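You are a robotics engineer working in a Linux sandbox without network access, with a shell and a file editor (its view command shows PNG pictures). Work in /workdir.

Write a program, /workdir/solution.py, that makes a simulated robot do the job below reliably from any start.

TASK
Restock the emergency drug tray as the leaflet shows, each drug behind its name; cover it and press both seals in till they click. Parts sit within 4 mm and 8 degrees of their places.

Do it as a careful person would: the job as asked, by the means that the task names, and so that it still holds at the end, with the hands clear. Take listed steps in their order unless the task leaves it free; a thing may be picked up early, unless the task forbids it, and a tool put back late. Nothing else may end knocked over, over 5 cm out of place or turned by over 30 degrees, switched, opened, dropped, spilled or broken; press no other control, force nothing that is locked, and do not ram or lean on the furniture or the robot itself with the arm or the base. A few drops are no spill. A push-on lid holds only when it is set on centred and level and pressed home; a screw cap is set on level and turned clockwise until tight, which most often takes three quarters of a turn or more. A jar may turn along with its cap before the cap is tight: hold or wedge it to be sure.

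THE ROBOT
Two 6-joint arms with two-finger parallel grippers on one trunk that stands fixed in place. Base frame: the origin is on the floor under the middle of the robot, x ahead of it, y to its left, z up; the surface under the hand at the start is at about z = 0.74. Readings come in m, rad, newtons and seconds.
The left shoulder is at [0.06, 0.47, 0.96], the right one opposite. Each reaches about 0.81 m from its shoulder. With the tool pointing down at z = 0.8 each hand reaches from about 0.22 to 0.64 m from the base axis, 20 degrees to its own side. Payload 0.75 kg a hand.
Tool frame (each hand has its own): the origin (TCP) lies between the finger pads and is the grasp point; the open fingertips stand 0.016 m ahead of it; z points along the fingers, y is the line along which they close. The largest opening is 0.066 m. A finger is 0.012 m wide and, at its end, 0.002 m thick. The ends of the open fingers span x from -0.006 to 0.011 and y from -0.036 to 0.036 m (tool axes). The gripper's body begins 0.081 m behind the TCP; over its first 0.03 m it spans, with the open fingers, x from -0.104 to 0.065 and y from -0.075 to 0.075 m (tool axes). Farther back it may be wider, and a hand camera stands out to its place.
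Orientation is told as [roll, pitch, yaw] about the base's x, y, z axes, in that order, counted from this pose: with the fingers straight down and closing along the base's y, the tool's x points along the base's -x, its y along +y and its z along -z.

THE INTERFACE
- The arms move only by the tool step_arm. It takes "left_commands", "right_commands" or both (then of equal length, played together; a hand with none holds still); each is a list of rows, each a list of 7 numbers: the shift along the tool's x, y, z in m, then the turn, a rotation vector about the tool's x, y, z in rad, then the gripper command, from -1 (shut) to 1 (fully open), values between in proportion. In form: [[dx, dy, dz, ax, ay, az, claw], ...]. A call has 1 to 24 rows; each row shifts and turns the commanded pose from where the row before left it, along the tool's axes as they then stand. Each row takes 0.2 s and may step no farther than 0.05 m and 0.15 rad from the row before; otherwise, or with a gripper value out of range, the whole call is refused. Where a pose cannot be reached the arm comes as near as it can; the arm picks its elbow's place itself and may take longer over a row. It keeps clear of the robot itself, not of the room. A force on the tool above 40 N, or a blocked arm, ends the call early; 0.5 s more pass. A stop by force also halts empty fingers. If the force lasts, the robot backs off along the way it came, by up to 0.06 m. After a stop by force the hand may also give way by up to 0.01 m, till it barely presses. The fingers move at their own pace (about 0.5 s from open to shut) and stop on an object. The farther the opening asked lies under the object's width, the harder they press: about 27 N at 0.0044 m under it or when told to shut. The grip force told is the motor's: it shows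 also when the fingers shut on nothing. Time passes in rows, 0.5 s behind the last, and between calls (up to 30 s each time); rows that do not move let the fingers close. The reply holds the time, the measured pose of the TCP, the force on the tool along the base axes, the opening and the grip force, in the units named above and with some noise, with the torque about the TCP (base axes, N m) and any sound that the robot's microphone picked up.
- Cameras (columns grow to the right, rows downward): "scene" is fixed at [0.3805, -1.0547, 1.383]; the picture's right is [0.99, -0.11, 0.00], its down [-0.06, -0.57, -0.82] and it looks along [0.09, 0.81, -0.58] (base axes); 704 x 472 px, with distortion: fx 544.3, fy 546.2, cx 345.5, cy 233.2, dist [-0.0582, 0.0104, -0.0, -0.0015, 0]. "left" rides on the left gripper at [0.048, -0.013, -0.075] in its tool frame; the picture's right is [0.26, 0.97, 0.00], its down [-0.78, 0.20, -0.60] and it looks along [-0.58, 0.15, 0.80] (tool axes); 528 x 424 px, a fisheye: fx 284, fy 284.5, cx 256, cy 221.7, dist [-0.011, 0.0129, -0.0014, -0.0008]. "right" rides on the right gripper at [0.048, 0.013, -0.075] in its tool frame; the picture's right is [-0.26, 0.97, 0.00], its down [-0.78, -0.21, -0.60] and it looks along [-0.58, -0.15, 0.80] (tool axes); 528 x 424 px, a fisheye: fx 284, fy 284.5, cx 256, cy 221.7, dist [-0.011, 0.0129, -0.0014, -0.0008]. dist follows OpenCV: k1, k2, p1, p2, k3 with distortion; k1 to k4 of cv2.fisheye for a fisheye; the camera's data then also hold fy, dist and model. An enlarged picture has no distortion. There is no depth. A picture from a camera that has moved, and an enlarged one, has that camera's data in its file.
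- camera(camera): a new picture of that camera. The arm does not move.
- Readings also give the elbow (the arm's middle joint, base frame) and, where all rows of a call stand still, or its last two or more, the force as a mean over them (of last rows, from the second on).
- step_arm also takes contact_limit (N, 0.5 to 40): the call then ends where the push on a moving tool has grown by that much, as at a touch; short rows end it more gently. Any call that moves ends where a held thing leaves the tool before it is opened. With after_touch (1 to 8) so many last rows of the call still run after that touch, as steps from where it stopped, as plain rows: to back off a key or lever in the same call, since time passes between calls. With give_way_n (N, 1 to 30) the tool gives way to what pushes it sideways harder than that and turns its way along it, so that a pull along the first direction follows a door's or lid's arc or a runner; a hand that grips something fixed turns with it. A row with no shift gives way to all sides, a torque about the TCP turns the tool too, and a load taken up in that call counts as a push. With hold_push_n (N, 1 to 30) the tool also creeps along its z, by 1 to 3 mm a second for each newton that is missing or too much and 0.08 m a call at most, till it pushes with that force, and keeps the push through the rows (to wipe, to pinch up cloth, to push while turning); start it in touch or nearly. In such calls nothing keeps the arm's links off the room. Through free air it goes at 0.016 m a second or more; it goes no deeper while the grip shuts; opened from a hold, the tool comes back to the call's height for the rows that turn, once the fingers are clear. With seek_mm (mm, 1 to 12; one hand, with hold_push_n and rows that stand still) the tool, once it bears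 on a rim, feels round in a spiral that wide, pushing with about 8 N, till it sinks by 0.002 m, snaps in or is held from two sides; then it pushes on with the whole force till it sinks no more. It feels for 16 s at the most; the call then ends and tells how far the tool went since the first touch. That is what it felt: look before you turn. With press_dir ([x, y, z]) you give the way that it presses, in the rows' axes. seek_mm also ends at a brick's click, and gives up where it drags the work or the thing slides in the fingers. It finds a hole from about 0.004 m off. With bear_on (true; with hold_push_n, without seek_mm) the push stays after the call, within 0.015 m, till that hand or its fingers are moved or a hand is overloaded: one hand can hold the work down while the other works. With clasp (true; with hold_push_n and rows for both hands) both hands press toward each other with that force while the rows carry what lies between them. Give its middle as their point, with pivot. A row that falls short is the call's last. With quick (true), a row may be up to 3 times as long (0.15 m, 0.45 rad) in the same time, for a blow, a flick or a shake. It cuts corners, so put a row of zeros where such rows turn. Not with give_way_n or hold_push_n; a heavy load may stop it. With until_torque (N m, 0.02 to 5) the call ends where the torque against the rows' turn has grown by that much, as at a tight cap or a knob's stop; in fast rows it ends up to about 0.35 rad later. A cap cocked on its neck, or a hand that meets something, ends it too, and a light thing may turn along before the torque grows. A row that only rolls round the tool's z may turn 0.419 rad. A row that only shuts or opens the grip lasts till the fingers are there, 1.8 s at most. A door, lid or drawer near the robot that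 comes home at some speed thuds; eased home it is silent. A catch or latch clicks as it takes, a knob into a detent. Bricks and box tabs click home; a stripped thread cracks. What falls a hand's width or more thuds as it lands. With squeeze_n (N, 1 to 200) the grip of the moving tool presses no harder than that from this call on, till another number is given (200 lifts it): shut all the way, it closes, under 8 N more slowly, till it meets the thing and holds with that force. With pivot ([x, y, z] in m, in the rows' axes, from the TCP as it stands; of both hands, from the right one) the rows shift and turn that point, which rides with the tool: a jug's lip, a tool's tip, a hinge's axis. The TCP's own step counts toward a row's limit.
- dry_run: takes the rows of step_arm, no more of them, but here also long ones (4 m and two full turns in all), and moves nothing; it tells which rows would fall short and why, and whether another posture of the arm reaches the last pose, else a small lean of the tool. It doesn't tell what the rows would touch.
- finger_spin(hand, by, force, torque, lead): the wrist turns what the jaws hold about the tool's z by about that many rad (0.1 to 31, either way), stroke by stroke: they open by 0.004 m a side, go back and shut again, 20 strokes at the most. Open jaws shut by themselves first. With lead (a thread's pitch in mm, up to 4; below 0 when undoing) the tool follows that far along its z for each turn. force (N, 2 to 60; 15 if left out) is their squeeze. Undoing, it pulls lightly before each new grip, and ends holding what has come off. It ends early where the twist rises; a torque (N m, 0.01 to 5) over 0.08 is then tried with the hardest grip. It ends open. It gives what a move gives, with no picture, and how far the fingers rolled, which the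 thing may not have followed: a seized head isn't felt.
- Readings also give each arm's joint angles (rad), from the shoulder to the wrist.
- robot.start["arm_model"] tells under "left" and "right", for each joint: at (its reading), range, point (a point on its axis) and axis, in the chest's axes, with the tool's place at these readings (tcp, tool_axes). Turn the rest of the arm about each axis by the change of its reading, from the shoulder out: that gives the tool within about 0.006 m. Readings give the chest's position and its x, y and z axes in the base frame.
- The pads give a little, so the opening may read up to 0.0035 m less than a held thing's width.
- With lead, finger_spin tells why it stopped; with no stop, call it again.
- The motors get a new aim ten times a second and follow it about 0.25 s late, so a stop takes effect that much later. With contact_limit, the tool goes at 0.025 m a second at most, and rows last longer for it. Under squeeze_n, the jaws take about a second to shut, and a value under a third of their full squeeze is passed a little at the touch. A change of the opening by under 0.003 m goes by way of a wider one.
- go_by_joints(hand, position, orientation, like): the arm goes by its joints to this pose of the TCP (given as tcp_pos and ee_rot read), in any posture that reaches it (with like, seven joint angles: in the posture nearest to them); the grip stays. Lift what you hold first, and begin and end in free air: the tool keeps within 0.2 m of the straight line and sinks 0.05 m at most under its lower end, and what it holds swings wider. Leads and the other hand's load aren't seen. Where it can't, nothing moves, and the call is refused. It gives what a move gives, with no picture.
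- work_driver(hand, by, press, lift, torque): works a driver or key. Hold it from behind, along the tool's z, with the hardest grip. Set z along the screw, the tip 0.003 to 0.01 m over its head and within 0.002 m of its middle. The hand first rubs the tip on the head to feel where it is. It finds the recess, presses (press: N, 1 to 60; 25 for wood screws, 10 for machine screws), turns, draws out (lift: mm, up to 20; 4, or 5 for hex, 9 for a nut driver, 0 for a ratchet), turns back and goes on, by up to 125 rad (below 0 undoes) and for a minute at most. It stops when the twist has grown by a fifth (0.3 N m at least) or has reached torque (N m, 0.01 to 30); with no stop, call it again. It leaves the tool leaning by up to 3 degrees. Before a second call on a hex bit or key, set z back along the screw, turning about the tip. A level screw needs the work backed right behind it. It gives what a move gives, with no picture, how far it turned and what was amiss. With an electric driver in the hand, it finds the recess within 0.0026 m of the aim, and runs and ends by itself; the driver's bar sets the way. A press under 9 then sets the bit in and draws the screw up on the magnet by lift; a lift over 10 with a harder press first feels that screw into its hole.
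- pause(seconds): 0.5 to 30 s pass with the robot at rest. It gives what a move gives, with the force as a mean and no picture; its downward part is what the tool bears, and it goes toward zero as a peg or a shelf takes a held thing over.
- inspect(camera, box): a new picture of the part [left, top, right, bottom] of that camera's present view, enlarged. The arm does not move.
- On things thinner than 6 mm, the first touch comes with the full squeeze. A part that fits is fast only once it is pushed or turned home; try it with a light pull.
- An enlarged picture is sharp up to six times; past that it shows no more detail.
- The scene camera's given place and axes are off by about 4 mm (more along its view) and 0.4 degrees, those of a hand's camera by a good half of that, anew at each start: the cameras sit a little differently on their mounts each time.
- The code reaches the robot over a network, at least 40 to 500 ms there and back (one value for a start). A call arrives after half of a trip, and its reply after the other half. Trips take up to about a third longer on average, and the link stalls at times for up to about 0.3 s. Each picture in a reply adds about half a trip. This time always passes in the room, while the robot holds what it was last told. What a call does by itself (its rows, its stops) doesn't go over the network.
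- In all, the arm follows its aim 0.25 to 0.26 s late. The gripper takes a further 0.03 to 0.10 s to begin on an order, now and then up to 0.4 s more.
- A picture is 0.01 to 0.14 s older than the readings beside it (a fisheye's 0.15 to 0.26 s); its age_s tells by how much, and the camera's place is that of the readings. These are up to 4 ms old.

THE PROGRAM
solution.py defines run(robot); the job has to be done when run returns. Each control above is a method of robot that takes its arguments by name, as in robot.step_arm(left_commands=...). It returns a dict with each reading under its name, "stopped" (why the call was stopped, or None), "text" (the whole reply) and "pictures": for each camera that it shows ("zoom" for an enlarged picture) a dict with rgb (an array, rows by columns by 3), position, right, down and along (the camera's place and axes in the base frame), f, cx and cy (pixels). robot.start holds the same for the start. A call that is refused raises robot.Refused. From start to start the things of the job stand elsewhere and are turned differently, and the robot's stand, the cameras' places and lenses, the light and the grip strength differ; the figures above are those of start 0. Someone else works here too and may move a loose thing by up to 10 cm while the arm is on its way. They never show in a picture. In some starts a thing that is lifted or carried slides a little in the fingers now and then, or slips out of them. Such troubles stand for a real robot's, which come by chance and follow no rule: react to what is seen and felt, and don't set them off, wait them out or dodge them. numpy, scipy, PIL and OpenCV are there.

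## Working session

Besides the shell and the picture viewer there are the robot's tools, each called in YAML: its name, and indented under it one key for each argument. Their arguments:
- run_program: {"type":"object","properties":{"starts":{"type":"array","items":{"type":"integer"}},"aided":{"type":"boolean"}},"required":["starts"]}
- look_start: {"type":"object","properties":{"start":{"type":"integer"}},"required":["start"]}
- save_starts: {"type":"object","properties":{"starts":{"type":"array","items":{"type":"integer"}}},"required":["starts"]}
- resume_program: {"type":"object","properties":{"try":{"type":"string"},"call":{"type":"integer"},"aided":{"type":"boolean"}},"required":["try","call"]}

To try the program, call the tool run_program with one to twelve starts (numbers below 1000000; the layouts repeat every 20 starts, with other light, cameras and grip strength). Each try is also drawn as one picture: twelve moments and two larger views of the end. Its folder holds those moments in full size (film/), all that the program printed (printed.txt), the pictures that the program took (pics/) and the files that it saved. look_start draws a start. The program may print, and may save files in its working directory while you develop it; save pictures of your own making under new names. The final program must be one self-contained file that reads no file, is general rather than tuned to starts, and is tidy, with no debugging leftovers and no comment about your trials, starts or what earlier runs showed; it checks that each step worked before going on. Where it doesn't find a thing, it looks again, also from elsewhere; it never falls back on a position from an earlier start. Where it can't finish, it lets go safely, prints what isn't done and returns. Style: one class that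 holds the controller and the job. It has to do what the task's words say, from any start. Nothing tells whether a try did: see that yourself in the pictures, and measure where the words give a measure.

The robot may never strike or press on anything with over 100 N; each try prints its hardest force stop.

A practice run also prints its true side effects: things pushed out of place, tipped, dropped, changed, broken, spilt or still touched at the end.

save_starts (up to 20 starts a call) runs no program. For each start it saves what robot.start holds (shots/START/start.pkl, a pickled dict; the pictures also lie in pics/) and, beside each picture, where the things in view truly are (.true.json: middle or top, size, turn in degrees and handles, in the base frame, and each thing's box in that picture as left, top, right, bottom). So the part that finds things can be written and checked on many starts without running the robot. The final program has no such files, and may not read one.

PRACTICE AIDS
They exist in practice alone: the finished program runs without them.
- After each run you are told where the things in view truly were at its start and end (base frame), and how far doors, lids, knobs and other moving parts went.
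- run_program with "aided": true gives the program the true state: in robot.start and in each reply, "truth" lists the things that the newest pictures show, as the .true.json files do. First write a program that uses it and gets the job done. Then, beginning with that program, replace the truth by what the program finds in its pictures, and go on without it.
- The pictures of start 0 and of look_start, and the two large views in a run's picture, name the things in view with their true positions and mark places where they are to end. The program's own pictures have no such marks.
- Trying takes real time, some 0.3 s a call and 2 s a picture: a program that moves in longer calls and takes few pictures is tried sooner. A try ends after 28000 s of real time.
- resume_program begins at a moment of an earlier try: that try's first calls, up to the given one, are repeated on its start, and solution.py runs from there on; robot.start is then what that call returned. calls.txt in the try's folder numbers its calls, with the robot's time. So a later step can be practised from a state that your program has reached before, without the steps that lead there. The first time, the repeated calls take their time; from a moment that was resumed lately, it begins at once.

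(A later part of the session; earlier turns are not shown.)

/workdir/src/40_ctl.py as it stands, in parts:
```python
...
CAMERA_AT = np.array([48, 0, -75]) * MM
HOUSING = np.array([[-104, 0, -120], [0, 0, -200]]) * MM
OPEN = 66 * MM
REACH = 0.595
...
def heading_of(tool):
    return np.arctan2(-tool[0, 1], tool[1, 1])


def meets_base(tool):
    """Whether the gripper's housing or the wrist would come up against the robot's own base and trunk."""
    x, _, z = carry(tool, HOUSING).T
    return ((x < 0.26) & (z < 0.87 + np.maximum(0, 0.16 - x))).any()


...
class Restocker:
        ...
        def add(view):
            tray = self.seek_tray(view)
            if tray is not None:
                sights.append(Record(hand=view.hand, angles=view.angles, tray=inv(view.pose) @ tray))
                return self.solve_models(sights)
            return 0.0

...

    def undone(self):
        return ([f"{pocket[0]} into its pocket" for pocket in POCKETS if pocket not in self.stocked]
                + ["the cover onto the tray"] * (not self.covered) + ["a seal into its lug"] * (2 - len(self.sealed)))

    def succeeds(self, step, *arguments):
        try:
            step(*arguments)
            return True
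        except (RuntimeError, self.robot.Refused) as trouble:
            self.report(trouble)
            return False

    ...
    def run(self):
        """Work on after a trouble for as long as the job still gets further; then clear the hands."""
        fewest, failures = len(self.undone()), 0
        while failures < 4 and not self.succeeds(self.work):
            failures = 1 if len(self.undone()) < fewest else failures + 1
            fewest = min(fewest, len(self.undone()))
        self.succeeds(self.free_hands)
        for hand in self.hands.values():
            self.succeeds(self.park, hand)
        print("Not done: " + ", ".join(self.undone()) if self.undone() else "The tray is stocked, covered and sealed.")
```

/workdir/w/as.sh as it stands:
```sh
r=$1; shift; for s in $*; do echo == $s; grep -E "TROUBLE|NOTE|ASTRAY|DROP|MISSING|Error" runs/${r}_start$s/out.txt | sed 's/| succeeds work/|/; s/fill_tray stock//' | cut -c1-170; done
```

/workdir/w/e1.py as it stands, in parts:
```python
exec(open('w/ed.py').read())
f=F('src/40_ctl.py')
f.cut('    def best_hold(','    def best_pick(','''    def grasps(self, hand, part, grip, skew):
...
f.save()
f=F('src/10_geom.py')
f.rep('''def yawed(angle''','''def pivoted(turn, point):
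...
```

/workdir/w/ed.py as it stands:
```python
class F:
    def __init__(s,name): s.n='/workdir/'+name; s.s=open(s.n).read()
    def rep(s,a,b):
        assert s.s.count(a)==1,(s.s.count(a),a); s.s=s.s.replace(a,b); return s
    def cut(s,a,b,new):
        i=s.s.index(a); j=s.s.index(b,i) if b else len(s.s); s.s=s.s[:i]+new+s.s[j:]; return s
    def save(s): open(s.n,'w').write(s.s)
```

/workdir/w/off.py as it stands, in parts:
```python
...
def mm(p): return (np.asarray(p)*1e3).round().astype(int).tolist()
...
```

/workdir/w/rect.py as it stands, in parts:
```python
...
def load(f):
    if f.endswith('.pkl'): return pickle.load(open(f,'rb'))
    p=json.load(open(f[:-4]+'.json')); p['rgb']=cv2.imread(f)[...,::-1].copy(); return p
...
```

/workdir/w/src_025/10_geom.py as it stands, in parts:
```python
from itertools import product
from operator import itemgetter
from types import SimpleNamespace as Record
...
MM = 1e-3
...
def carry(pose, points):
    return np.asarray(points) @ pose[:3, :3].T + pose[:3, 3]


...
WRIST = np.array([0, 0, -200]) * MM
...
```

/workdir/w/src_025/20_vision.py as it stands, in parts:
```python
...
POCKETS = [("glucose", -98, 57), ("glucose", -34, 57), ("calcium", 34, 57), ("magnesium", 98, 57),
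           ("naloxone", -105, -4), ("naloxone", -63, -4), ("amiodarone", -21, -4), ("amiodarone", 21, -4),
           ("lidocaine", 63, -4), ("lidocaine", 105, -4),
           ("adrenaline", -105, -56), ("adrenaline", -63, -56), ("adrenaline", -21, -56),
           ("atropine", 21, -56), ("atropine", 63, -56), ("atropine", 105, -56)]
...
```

```bash
cd /workdir && sh w/as.sh 026 6 4 2; grep -A12 "ASTRAY calcium" runs/026_start6/out.txt | head -40 | cut -c1-200; ls runs/026_start6/tr*; cat w/tr.py
```

```text
== 6
[108 t210 v23] DROP calcium right 44.7 10.4 53 0.19
[112 t216 v23] TROUBLE the calcium slipped out of the fingers |  fetch grip play
[143 t280 v37]   ASTRAY look calcium True [259.4 -77.7 752.7] lean 90 head 173 worth 147 [ 1.  -0.6 -1. ] [-1.  -0.7  1.3]
[143 t280 v37] ASTRAY calcium [259.4 -77.7 752.7] lean 90 head 173 worth 147
[149 t298 v39]   ASTRAY look calcium True [259.8 -77.3 752.7] lean 89 head 173 worth 121 [-0.4 -0.6 -0.3] [-1.  -0.2 -1. ]
[150 t301 v39] NOTE None ["right hand out of reach, approached as far as the arm can: row 5 (row 5: the arm would meet the robot's body; short by 0.007 m and 0.0 rad)"]
[151 t302 v39] NOTE None ["right hand out of reach, approached as far as the arm can: row 3 (row 3: the arm would meet the robot's body; short by 0.005 m and 0.0 rad)"]
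[152 t303 v39] NOTE None ["right hand out of reach, approached as far as the arm can: row 1 (row 1: the arm would meet the robot's body; short by 0.016 m and 0.035 rad)"]
[153 t304 v39] NOTE None ["right hand out of reach, approached as far as the arm can: row 1 (row 1: the arm would meet the robot's body; short by 0.014 m and 0.035 rad)"]
[154 t305 v39] NOTE None ["right hand out of reach, approached as far as the arm can: row 1 (row 1: the arm would meet the robot's body; short by 0.014 m and 0.035 rad)"]
[154 t305 v39] TROUBLE something is in the right hand's way |  fetch move_on pick reach_down home_in
[187 t370 v53]   ASTRAY look calcium True [259.  -77.8 752.7] lean 90 head 173 worth 140 [ 1.  -0.6 -0.4] [-1.  -0.8  1.4]
[187 t370 v53] ASTRAY calcium [259.  -77.8 752.7] lean 90 head 173 worth 140
[193 t388 v55]   ASTRAY look calcium True [259.4 -77.5 752.7] lean 89 head 173 worth 121 [-0.2 -0.6 -0.3] [-1.  -0.1 -1. ]
[194 t391 v55] NOTE None ["right hand out of reach, approached as far as the arm can: row 5 (row 5: the arm would meet the robot's body; short by 0.009 m and 0.0 rad)"]
[195 t392 v55] NOTE None ["right hand out of reach, approached as far as the arm can: row 3 (row 3: the arm would meet the robot's body; short by 0.007 m and 0.0 rad)"]
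[196 t393 v55] NOTE None ["right hand out of reach, approached as far as the arm can: row 1 (row 1: the arm would meet the robot's body; short by 0.017 m and 0.035 rad)"]
[196 t393 v55] TROUBLE something is in the right hand's way |  fetch move_on pick reach_down home_in
[229 t458 v69]   ASTRAY look calcium True [259.2 -77.6 752.7] lean 89 head 173 worth 151 [ 0.2 -0.9 -0.6] [-1.6  0.2  1.2]
[229 t458 v69] ASTRAY calcium [259.2 -77.6 752.7] lean 89 head 173 worth 151
[235 t475 v71]   ASTRAY look calcium True [259.3 -77.2 752.7] lean 89 head 173 worth 123 [-0.2  0.2 -0.1] [ 0.3 -0.4 -1.1]
[236 t478 v71] NOTE None ["right hand out of reach, approached as far as the arm can: row 4 (row 4: the arm would meet the robot's body; short by 0.003 m and 0.0 rad)"]
[237 t479 v71] NOTE None ["right hand out of reach, approached as far as the arm can: row 1 (row 1: the arm would meet the robot's body; short by 0.004 m and 0.0 rad)"]
[238 t480 v71] NOTE None ["right hand out of reach, approached as far as the arm can: row 1 (row 1: the arm would meet the robot's body; short by 0.017 m and 0.017 rad)"]
[238 t480 v71] TROUBLE something is in the right hand's way |  fetch move_on pick reach_down home_in
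== 4
[ 32 t70 v12] DROP glucose right 56.1 8.7 134 0.18
[ 36 t75 v12] TROUBLE the glucose slipped out of the fingers |  fetch grip play
[ 68 t164 v26]   ASTRAY look magnesium True [621.6  39.  756. ] lean 97 head -10 worth 171 [-1.7 -0.7 -0.4] [ 0.8  0.3 -0.6]
[ 71 t173 v27]   ASTRAY look glucose True [541.   -3.3 766.3] lean 90 head 12 worth 46 [-1.7  2.  -2.2] [-0.   0.1  0. ]
[ 71 t173 v27] ASTRAY magnesium [621.6  39.  756. ] lean 97 head -10 worth 171
[ 71 t173 v27] ASTRAY glucose [541.   -3.3 766.3] lean 90 head 12 worth 46
[ 83 t204 v29] NOTE stopped in row 6 (left hand): the held thing left the tool; the commanded pose is now the measured one ['stopped in row 6 (left hand): the held thing 
[ 83 t204 v29] TROUBLE the glucose slipped out of the fingers |  fetch move_on set_down travel rise go play
[116 t297 v43]   ASTRAY look magnesium True [621.3  40.3 756.1] lean 97 head -11 worth 174 [-1.1 -1.  -0.5] [ 0.8  0.1 -0.5]
[118 t300 v44]   ASTRAY look glucose True [541.1  -3.8 765.8] lean 90 head 12 worth 24 [-2.9 -4.4 -5.3] [-1.4  1.5  0.1]
[118 t300 v44] ASTRAY magnesium [621.3  40.3 756.1] lean 97 head -11 worth 174
[118 t300 v44] ASTRAY glucose [541.1  -3.8 765.8] lean 90 head 12 worth 24
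[158 t414 v51]   ASTRAY look glucose True [539.9  -2.2 767. ] lean 89 head 12 worth 34 [-0.5  2.1 -0.9] [ 0.4 -1.1 -0. ]
[163 t427 v51] seize ASTRAY right glucose [504.   -9.8 766.4] tilt -0.53 head -2.93 gap 40.7 moved [-0.2  0.4 -0.1]
[171 t445 v52]   ASTRAY set down [318.2 -49.9 761. ] lean 90 tilt -0.5 head 1.26
[173 t454 v53]   ASTRAY look glucose True [308.1 -83.8 762.1] lean 90 head -108 worth 68 [-1.   0.8 -1.3] [ 0.1 -0.2 -0. ]
[178 t465 v53] seize ASTRAY right glucose [319.3 -48.9 762. ] tilt 0.73 head 1.27 gap 40.8 moved [ 0.4  0.2 -0. ]
[185 t480 v54] NOTE None ["right hand out of reach, approached as far as the arm can: row 1 (row 1: the arm can't take that pose from this posture; short by 0.0 m and 0.0
[186 t482 v54]   ASTRAY set down [ 313.8 -160.6  740. ] lean 0 tilt -0.76 head 1.06
[255 t628 v64]   ASTRAY look magnesium True [621.7  40.7 756.5] lean 97 head -11 worth 125 [0.6 0.5 0.3] [ 0.1 -0.2 -0.5]
[260 t638 v64] seize ASTRAY left magnesium [589.6  47.  760.3] tilt 0.66 head -0.19 gap 36.9 moved [ 0.9  0.3 -0.5]
[266 t650 v65] NOTE None ["left hand out of reach, approached as far as the arm can: row 4 (row 4: the arm would meet the robot's body; short by 0.005 m and 0.07 rad)"]
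[268 t654 v65] NOTE None ['the left wrist leant on something, up to 4 N']
[268 t654 v65]   ASTRAY set down [280.2 -88.5 752.7] lean 90 tilt 0.96 head -0.19
[272 t664 v66]   ASTRAY look magnesium True [308.4 -94.1 753.6] lean 88 head -13 worth 41 [ 1.2 -0.2 -4.3] [-1.9 -2.3  0.4]
[279 t679 v66] seize ASTRAY right magnesium [276.3 -86.5 752.5] tilt -0.49 head -0.23 gap 36.9 moved [-0.9 -0.4 -1.3]
[287 t696 v67]   ASTRAY set down [ 302.7 -163.1  740. ] lean 0 tilt 1.03 head 1.74
== 2
[ 53 t108 v16] DROP glucose left 47.9 6.6 308 0.35
[ 57 t113 v16] TROUBLE the glucose slipped out of the fingers |  fetch move_on grip play
[ 91 t200 v30]   ASTRAY look calcium True [622.2 133.9 756.5] lean 97 head 7 worth 154 [-1.3 -1.8  3.3] [-0.2  0.5 -0.5]
[ 93 t203 v31]   ASTRAY look glucose True [539.3  91.9 766.3] lean 94 head -2 worth 122 [-3.9 -6.1 -5.5] [-0.4  1.3 -0. ]
[ 93 t203 v31] ASTRAY calcium [622.2 133.9 756.5] lean 97 head 7 worth 154
[ 93 t203 v31] ASTRAY glucose [539.3  91.9 766.3] lean 94 head -2 worth 122
[ 97 t243 v33]   ASTRAY look glucose True [539.3  92.3 767. ] lean 94 head -2 worth 181 [-0.7  0.5 -0.1] [ 0.1 -0.  -0. ]
[102 t254 v33] seize ASTRAY left glucose [502.7  93.4 769.4] tilt 0.31 head -0.03 gap 40.8 moved [ 0.1  0.2 -0.2]
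[110 t270 v34]   ASTRAY set down [305.5 -52.9 761. ] lean 90 tilt 0.36 head -1.61
[113 t283 v35]   ASTRAY look glucose True [301.  -87.4 761. ] lean 89 head -92 worth 119 [ 0.9 -3.3 -2. ] [ 0.3 -1.4 -0. ]
[118 t294 v35] seize ASTRAY right glucose [302.2 -50.8 760.1] tilt -0.7 head -1.6 gap 40.3 moved [ 0.4  0.3 -0.2]
[126 t311 v36]   ASTRAY set down [ 306.5 -172.2  740. ] lean 0 tilt 0.85 head -1.56
[148 t355 v40]   ASTRAY look calcium False [576.  120.2 777.4] lean 0 head 0 worth 0 [-109.4   -7.6    4.1] [  0.    0.  -39.8]
[150 t358 v41] TROUBLE the calcium is no longer where it was |  fetch move_on pick look_again
[183 t431 v55]   ASTRAY look calcium True [622.6 133.8 756.2] lean 97 head 7 worth 168 [-1.4 -2.1  3.5] [-0.3  0.4 -0.5]
[183 t431 v55] ASTRAY calcium [622.6 133.8 756.2] lean 97 head 7 worth 168
[187 t451 v57]   ASTRAY look calcium True [622.4 134.2 756.7] lean 97 head 7 worth 187 [ 0.3  0.6 -0.2] [0.1 0.1 0.2]
[194 t466 v57] seize ASTRAY left calcium [589.9 130.1 760.7] tilt 0.56 head -0.28 gap 37.6 moved [ 0.6 -1.5 -0.5]
[202 t481 v58]   ASTRAY set down [275.8 -80.  752.7] lean 90 tilt 0.67 head -0.47
[205 t492 v59]   ASTRAY look calcium True [303.4 -91.5 752.7] lean 90 head -23 worth 111 [ 0.4 -0.3 -3.2] [-0.4 -0.3 -0.5]
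[210 t502 v59] seize ASTRAY right calcium [273.1 -78.4 752.5] tilt 0.61 head 2.73 gap 36.8 moved [1.2 0.8 0.4]
[219 t522 v60]   ASTRAY set down [ 305.4 -166.3  740. ] lean 0 tilt -0.96 head -1.22
[143 t280 v37] ASTRAY calcium [259.4 -77.7 752.7] lean 90 head 173 worth 147
[149 t298 v39]   ASTRAY look calcium True [259.8 -77.3 752.7] lean 89 head 173 worth 121 [-0.4 -0.6 -0.3] [-1.  -0.2 -1. ]
[150 t301 v39] NOTE None ["right hand out of reach, approached as far as the arm can: row 5 (row 5: the arm would meet the robot's body; short by 0.007 m and 0.0 rad)"]
[151 t302 v39] NOTE None ["right hand out of reach, approached as far as the arm can: row 3 (row 3: the arm would meet the robot's body; short by 0.005 m and 0.0 rad)"]
[152 t303 v39] NOTE None ["right hand out of reach, approached as far as the arm can: row 1 (row 1: the arm would meet the robot's body; short by 0.016 m and 0.035 rad)"]
[153 t304 v39] NOTE None ["right hand out of reach, approached as far as the arm can: row 1 (row 1: the arm would meet the robot's body; short by 0.014 m and 0.035 rad)"]
[154 t305 v39] NOTE None ["right hand out of reach, approached as far as the arm can: row 1 (row 1: the arm would meet the robot's body; short by 0.014 m and 0.035 rad)"]
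[154 t305 v39]   home [-0.7  0.1 12.9] [-0.7  0.2 12.8] [-0.7  0.2 12.8] [-0.6  0.2 12.8]
[154 t305 v39] TROUBLE something is in the right hand's way | succeeds work fill_tray stock fetch move_on pick reach_down home_in
[158 t310 v40] check 2 views 1
[158 t310 v40]   sits gl124/0.87/2.3 gl116/0.82/1.7 - - - - am12/0.12/5.4! - - - - - - - - -
[187 t370 v53]   ASTRAY look calcium True [259.  -77.8 752.7] lean 90 head 173 worth 140 [ 1.  -0.6 -0.4] [-1.  -0.8  1.4]
[187 t370 v53] survey magn[578, 49, 745] nalo[387, 80, 744] nalo[443, 26, 744] amio[443, 135, 744] amio[332, -28, 746] lido[332, 80, 745] lido[387, 26, 744] adre[332, 26, 744] adre[387, -28, 744] adre
[187 t370 v53] ASTRAY calcium [259.  -77.8 752.7] lean 90 head 173 worth 140
[193 t388 v55]   ASTRAY look calcium True [259.4 -77.5 752.7] lean 89 head 173 worth 121 [-0.2 -0.6 -0.3] [-1.  -0.1 -1. ]
[194 t391 v55] NOTE None ["right hand out of reach, approached as far as the arm can: row 5 (row 5: the arm would meet the robot's body; short by 0.009 m and 0.0 rad)"]
[195 t392 v55] NOTE None ["right hand out of reach, approached as far as the arm can: row 3 (row 3: the arm would meet the robot's body; short by 0.007 m and 0.0 rad)"]
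[196 t393 v55] NOTE None ["right hand out of reach, approached as far as the arm can: row 1 (row 1: the arm would meet the robot's body; short by 0.017 m and 0.035 rad)"]
[196 t393 v55]   home [ 9.  -8.1 14.5] [ 9.  -8.2 14.3]
[196 t393 v55] TROUBLE something is in the right hand's way | succeeds work fill_tray stock fetch move_on pick reach_down home_in
[200 t398 v56] check 2 views 1
[200 t398 v56]   sits gl126/0.89/2.2 gl121/0.85/2.0 - - - - am11/0.11/5.7! - - - - - - - - -
[229 t458 v69]   ASTRAY look calcium True [259.2 -77.6 752.7] lean 89 head 173 worth 151 [ 0.2 -0.9 -0.6] [-1.6  0.2  1.2]
[229 t458 v69] survey magn[577, 49, 745] nalo[387, 80, 744] nalo[443, 26, 744] amio[443, 134, 744] amio[332, -29, 746] lido[332, 80, 744] lido[387, 26, 744] adre[332, 26, 744] adre[387, -28, 745] adre
[229 t458 v69] ASTRAY calcium [259.2 -77.6 752.7] lean 89 head 173 worth 151
[235 t475 v71]   ASTRAY look calcium True [259.3 -77.2 752.7] lean 89 head 173 worth 123 [-0.2  0.2 -0.1] [ 0.3 -0.4 -1.1]
[236 t478 v71] NOTE None ["right hand out of reach, approached as far as the arm can: row 4 (row 4: the arm would meet the robot's body; short by 0.003 m and 0.0 rad)"]
[237 t479 v71] NOTE None ["right hand out of reach, approached as far as the arm can: row 1 (row 1: the arm would meet the robot's body; short by 0.004 m and 0.0 rad)"]
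[238 t480 v71] NOTE None ["right hand out of reach, approached as far as the arm can: row 1 (row 1: the arm would meet the robot's body; short by 0.017 m and 0.017 rad)"]
[238 t480 v71]   home [ 3.6 -6.6 14.3] [ 3.6 -6.5 13.9]
[238 t480 v71] TROUBLE something is in the right hand's way | succeeds work fill_tray stock fetch move_on pick reach_down home_in
[241 t486 v71] real 829 cpu 90
runs/026_start6/tr112.pkl
runs/026_start6/tr154.pkl
runs/026_start6/tr196.pkl
runs/026_start6/tr238.pkl
# usage: tr.py RUN/NAME ... : trouble pictures or views side by side
exec(open('w/lib.py').read())
ims=[]
for a in sys.argv[1:]:
    run,n=a.split('/')
    if n.isdigit(): im=bgr(lv(run,int(n)))
    else: im=np.ascontiguousarray(pickle.load(open(f'runs/{run}/{n}.pkl','rb'))['rgb'][...,::-1]).astype(np.uint8)
    ims.append(cv2.resize(im,(int(520*im.shape[1]/im.shape[0]),520),interpolation=cv2.INTER_AREA))
rows=[np.hstack(ims[k:k+3]) for k in range(0,len(ims),3)]; w=max(r.shape[1] for r in rows)
cv2.imwrite('w/a.png',np.vstack([np.pad(r,((0,0),(0,w-r.shape[1]),(0,0))) for r in rows]))
```

```bash
cd /workdir && cat > w/t11.py <<'E'
exec(open('w/off.py').read())
seen=set()
for d in sorted(glob.glob('runs/01[7-9]*')+glob.glob('runs/02*')):
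    if not os.path.exists(d+'/log.pkl'): continue
    for l in pickle.load(open(d+'/log.pkl','rb')):
        t=l.get('text','')
        if "robot's body" in t or 'leant' in t:
            side='left' if ('left hand out' in t or 'left wrist leant' in t or 'the left' in t) else 'right'; T=l[side]['tool']
            key=(d,side,*(T[:3,3]*30).round())
            if key in seen: continue
            seen.add(key)
            print(d[5:],l['call'],side,'leant' if 'leant' in t else 'body ',mm(T[:3,3]),'tilt %.2f head %.2f'%(np.sign(-T[2,0])*np.arccos(-T[2,2]),heading_of(T)),'hous',mm(carry(T,HOUSING[0])),'wrist',mm(carry(T,WRIST)),'cam',mm(carry(T,[.064,0,-.075])),meets_base(T))
E
timeout 500 python3 w/t11.py | cut -c1-200 | tail -40
```

```text
023_start28 175 left body  [293, -83, 850] tilt -0.87 head 2.43 hous [173, 21, 848] wrist [179, 19, 979] cam [282, -71, 947] True
023_start28 177 left body  [293, -84, 849] tilt -0.87 head 2.42 hous [174, 21, 847] wrist [180, 19, 978] cam [283, -72, 946] True
023_start28 223 right body  [319, -107, 806] tilt -0.68 head 2.42 hous [201, -5, 834] wrist [223, -27, 961] cam [320, -110, 904] True
023_start30 178 left body  [291, -86, 865] tilt -0.98 head 2.43 hous [171, 17, 846] wrist [166, 24, 977] cam [272, -68, 960] True
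023_start6 153 right body  [236, -73, 829] tilt -0.71 head 2.96 hous [81, -44, 852] wrist [107, -51, 980] cam [235, -74, 927] True
025_start44 133 left leant [297, -90, 817] tilt 1.17 head -0.53 hous [237, -53, 959] wrist [138, 4, 895] cam [216, -42, 787] False
025_start44 137 left leant [297, -91, 871] tilt 1.18 head -0.54 hous [236, -54, 1013] wrist [139, 4, 947] cam [217, -43, 841] False
025_start6 147 right body  [235, -76, 836] tilt 0.92 head -0.05 hous [203, -77, 991] wrist [76, -71, 957] cam [137, -72, 830] False
026_start4 266 left body  [290, -91, 781] tilt 0.95 head -0.18 hous [255, -82, 935] wrist [131, -59, 898] cam [194, -73, 773] True
026_start4 268 left leant [291, -89, 852] tilt 0.96 head -0.19 hous [253, -82, 1006] wrist [130, -58, 967] cam [194, -70, 843] False
026_start6 150 right body  [241, -75, 807] tilt 0.62 head -0.13 hous [256, -76, 965] wrist [126, -60, 970] cam [146, -63, 831] False
026_start6 195 right body  [251, -83, 807] tilt 0.61 head -0.16 hous [267, -86, 965] wrist [137, -65, 971] cam [157, -68, 831] False
```

```bash
cd /workdir && cat > w/t12.py <<'E'
exec(open('w/off.py').read())
for d in sorted(glob.glob('runs/019*')+glob.glob('runs/026*')):
    if not os.path.exists(d+'/log.pkl'): continue
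    L=pickle.load(open(d+'/log.pkl','rb')); C=np.array([carry(l[s]['tool'],[.064,0,-.075]) for l in L for s in ('left','right')]); C=C[C[:,2]<.87]
    print(d[5:],mm(C[C[:,0].argmin()]),sum(meets_base(l[s]['tool']) for l in L for s in ('left','right')),end=' | ')
E
timeout 500 python3 w/t12.py
```

```text
019_start47 [210, -72, 845] 0 | 019_start48 [206, -75, 827] 0 | 019_start49 [207, -74, 827] 0 | 019_start50 [206, -70, 835] 0 | 019_start51 [211, -72, 833] 0 | 019_start52 [205, -84, 826] 0 | 019_start53 [207, -75, 824] 0 | 019_start54 [206, -74, 833] 0 | 019_start55 [210, -68, 845] 0 | 019_start56 [211, -73, 836] 0 | 019_start57 [207, -73, 825] 0 | 019_start60 [209, -75, 831] 0 | 026_start0 [206, -71, 841] 0 | 026_start1 [203, -85, 823] 0 | 026_start2 [193, -40, 781] 0 | 026_start3 [212, -72, 833] 0 | 026_start4 [192, -69, 789] 2 | 026_start6 [140, -66, 841] 0 | 
```

```bash
cd /workdir && cat > w/tmp.py <<'E'
exec(open('w/ed.py').read())
F('src/40_ctl.py').rep("""HOUSING = np.array([[-104, 0, -120], [0, 0, -200]]) * MM
""","""# The gripper's housing, the wrist and the camera, and how near to the robot's base each may come when it is low.
BULGES = np.array([[-104, 0, -120], [0, 0, -200], [64, 0, -75]]) * MM
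NEAREST = np.array([0.26, 0.26, 0.185])
""").rep('''    """Whether the gripper's housing or the wrist would come up against the robot's own base and trunk."""
    x, _, z = carry(tool, HOUSING).T
    return ((x < 0.26) &''','''    x, _, z = carry(tool, BULGES).T
    return ((x < NEAREST) &''').save()
E
python3 w/tmp.py; python3 w/tr.py 026_start6/39 026_start2/57 026_start2/59 026_start2/60 026_start2/62 026_start2/64; grep -n "calcium" runs/026_start2/out.txt | cut -c1-160 | tail
```

```text
60:[148 t355 v40]   ASTRAY look calcium False [576.  120.2 777.4] lean 0 head 0 worth 0 [-109.4   -7.6    4.1] [  0.    0.  -39.8]
61:[150 t358 v41] TROUBLE the calcium is no longer where it was | succeeds work fill_tray stock fetch move_on pick look_again
64:[183 t431 v55]   ASTRAY look calcium True [622.6 133.8 756.2] lean 97 head 7 worth 168 [-1.4 -2.1  3.5] [-0.3  0.4 -0.5]
66:[183 t431 v55] ASTRAY calcium [622.6 133.8 756.2] lean 97 head 7 worth 168
67:[187 t451 v57]   ASTRAY look calcium True [622.4 134.2 756.7] lean 97 head 7 worth 187 [ 0.3  0.6 -0.2] [0.1 0.1 0.2]
70:[194 t466 v57] seize ASTRAY left calcium [589.9 130.1 760.7] tilt 0.56 head -0.28 gap 37.6 moved [ 0.6 -1.5 -0.5]
73:[205 t492 v59]   ASTRAY look calcium True [303.4 -91.5 752.7] lean 90 head -23 worth 111 [ 0.4 -0.3 -3.2] [-0.4 -0.3 -0.5]
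76:[210 t502 v59] seize ASTRAY right calcium [273.1 -78.4 752.5] tilt 0.61 head 2.73 gap 36.8 moved [1.2 0.8 0.4]
81:[226 t534 v61] seize right calcium [ 305.1 -165.2  741.1] tilt 0.22 head -1.22 gap 36.6 moved [ 0.1 -0.1 -0.2]
88:[236 t552 v63] inserted calcium head -0.01
```

View /workdir/w/a.png

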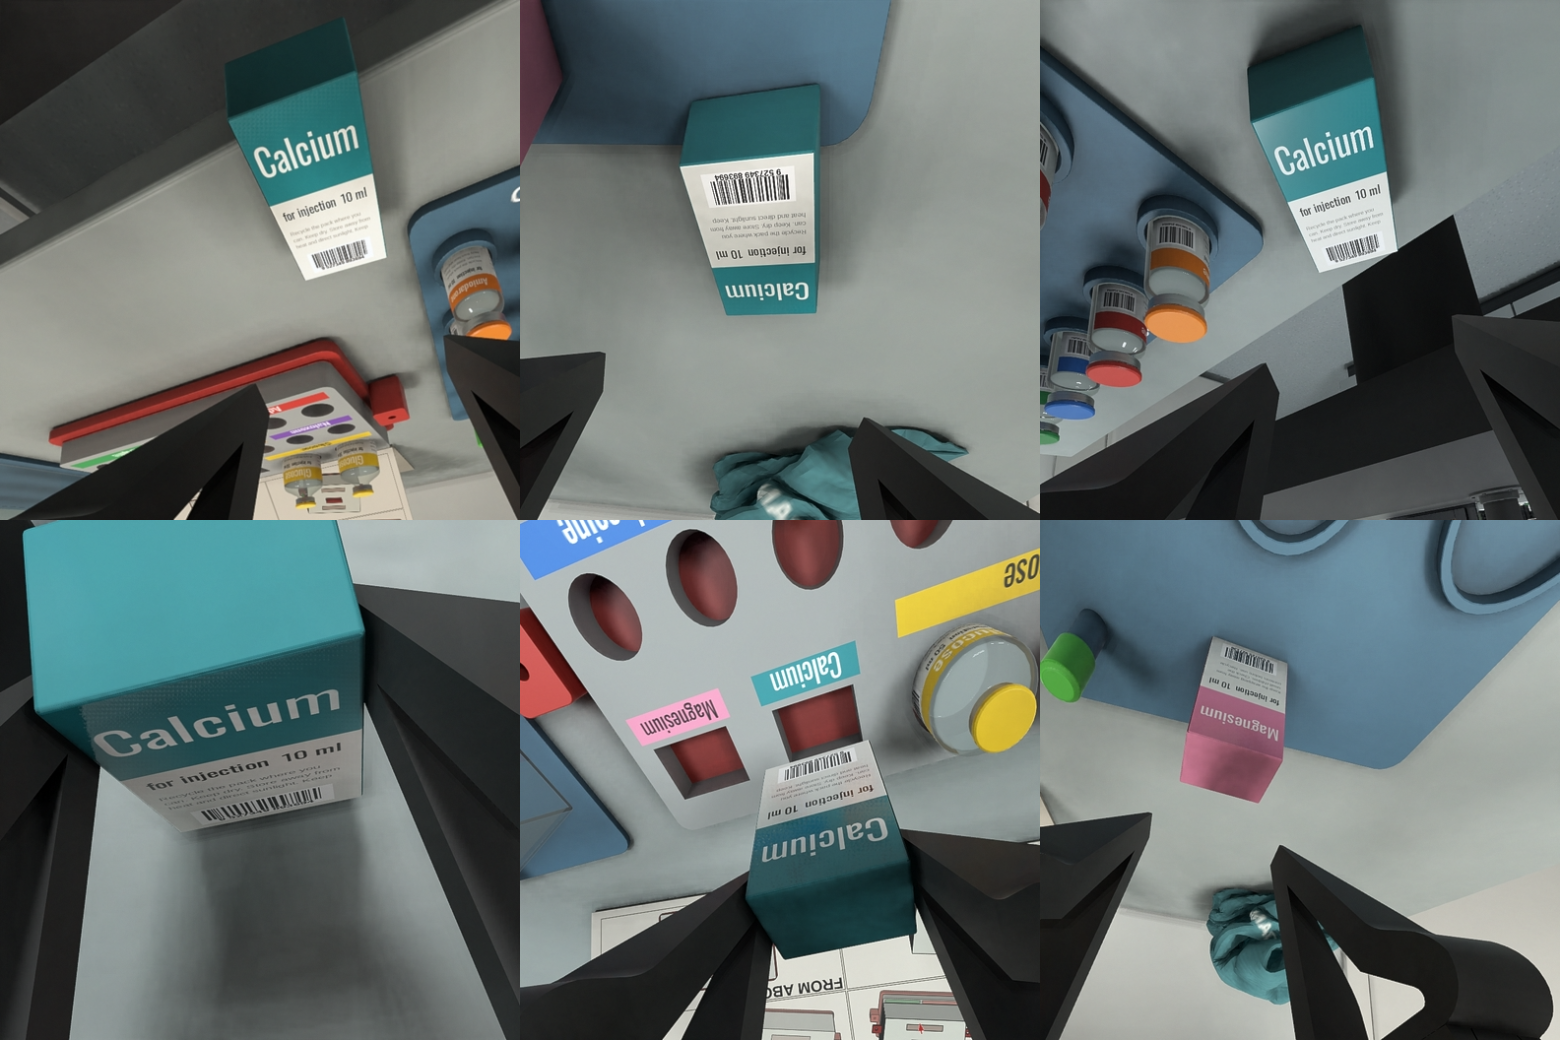

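```bash
cd /workdir && cat > w/tmp.py <<'E'
exec(open('w/ed.py').read())
F('src/10_geom.py').rep("from itertools import product\n","from collections import Counter\nfrom itertools import product\n").save()
F('src/40_ctl.py').cut("    def undone(self):","    def succeeds(",'''    def undone(self):
        return ([f"stock {pocket[0]}" for pocket in POCKETS if pocket not in self.stocked]
                + ["cover the tray"] * (not self.covered) + ["press in a seal"] * (2 - len(self.sealed)))

''').rep('''        print("Not done: " + ", ".join(self.undone()) if self.undone() else "The tray is stocked, covered and sealed.")
''','''        steps = ", ".join(f"{count} x {step}" for step, count in Counter(self.undone()).items())
        print(f"Not done: {steps}." if steps else "The tray is stocked, covered and sealed.")
''').save()
E
python3 w/tmp.py; sh mk.sh full && echo ok
```

```text
ok
```

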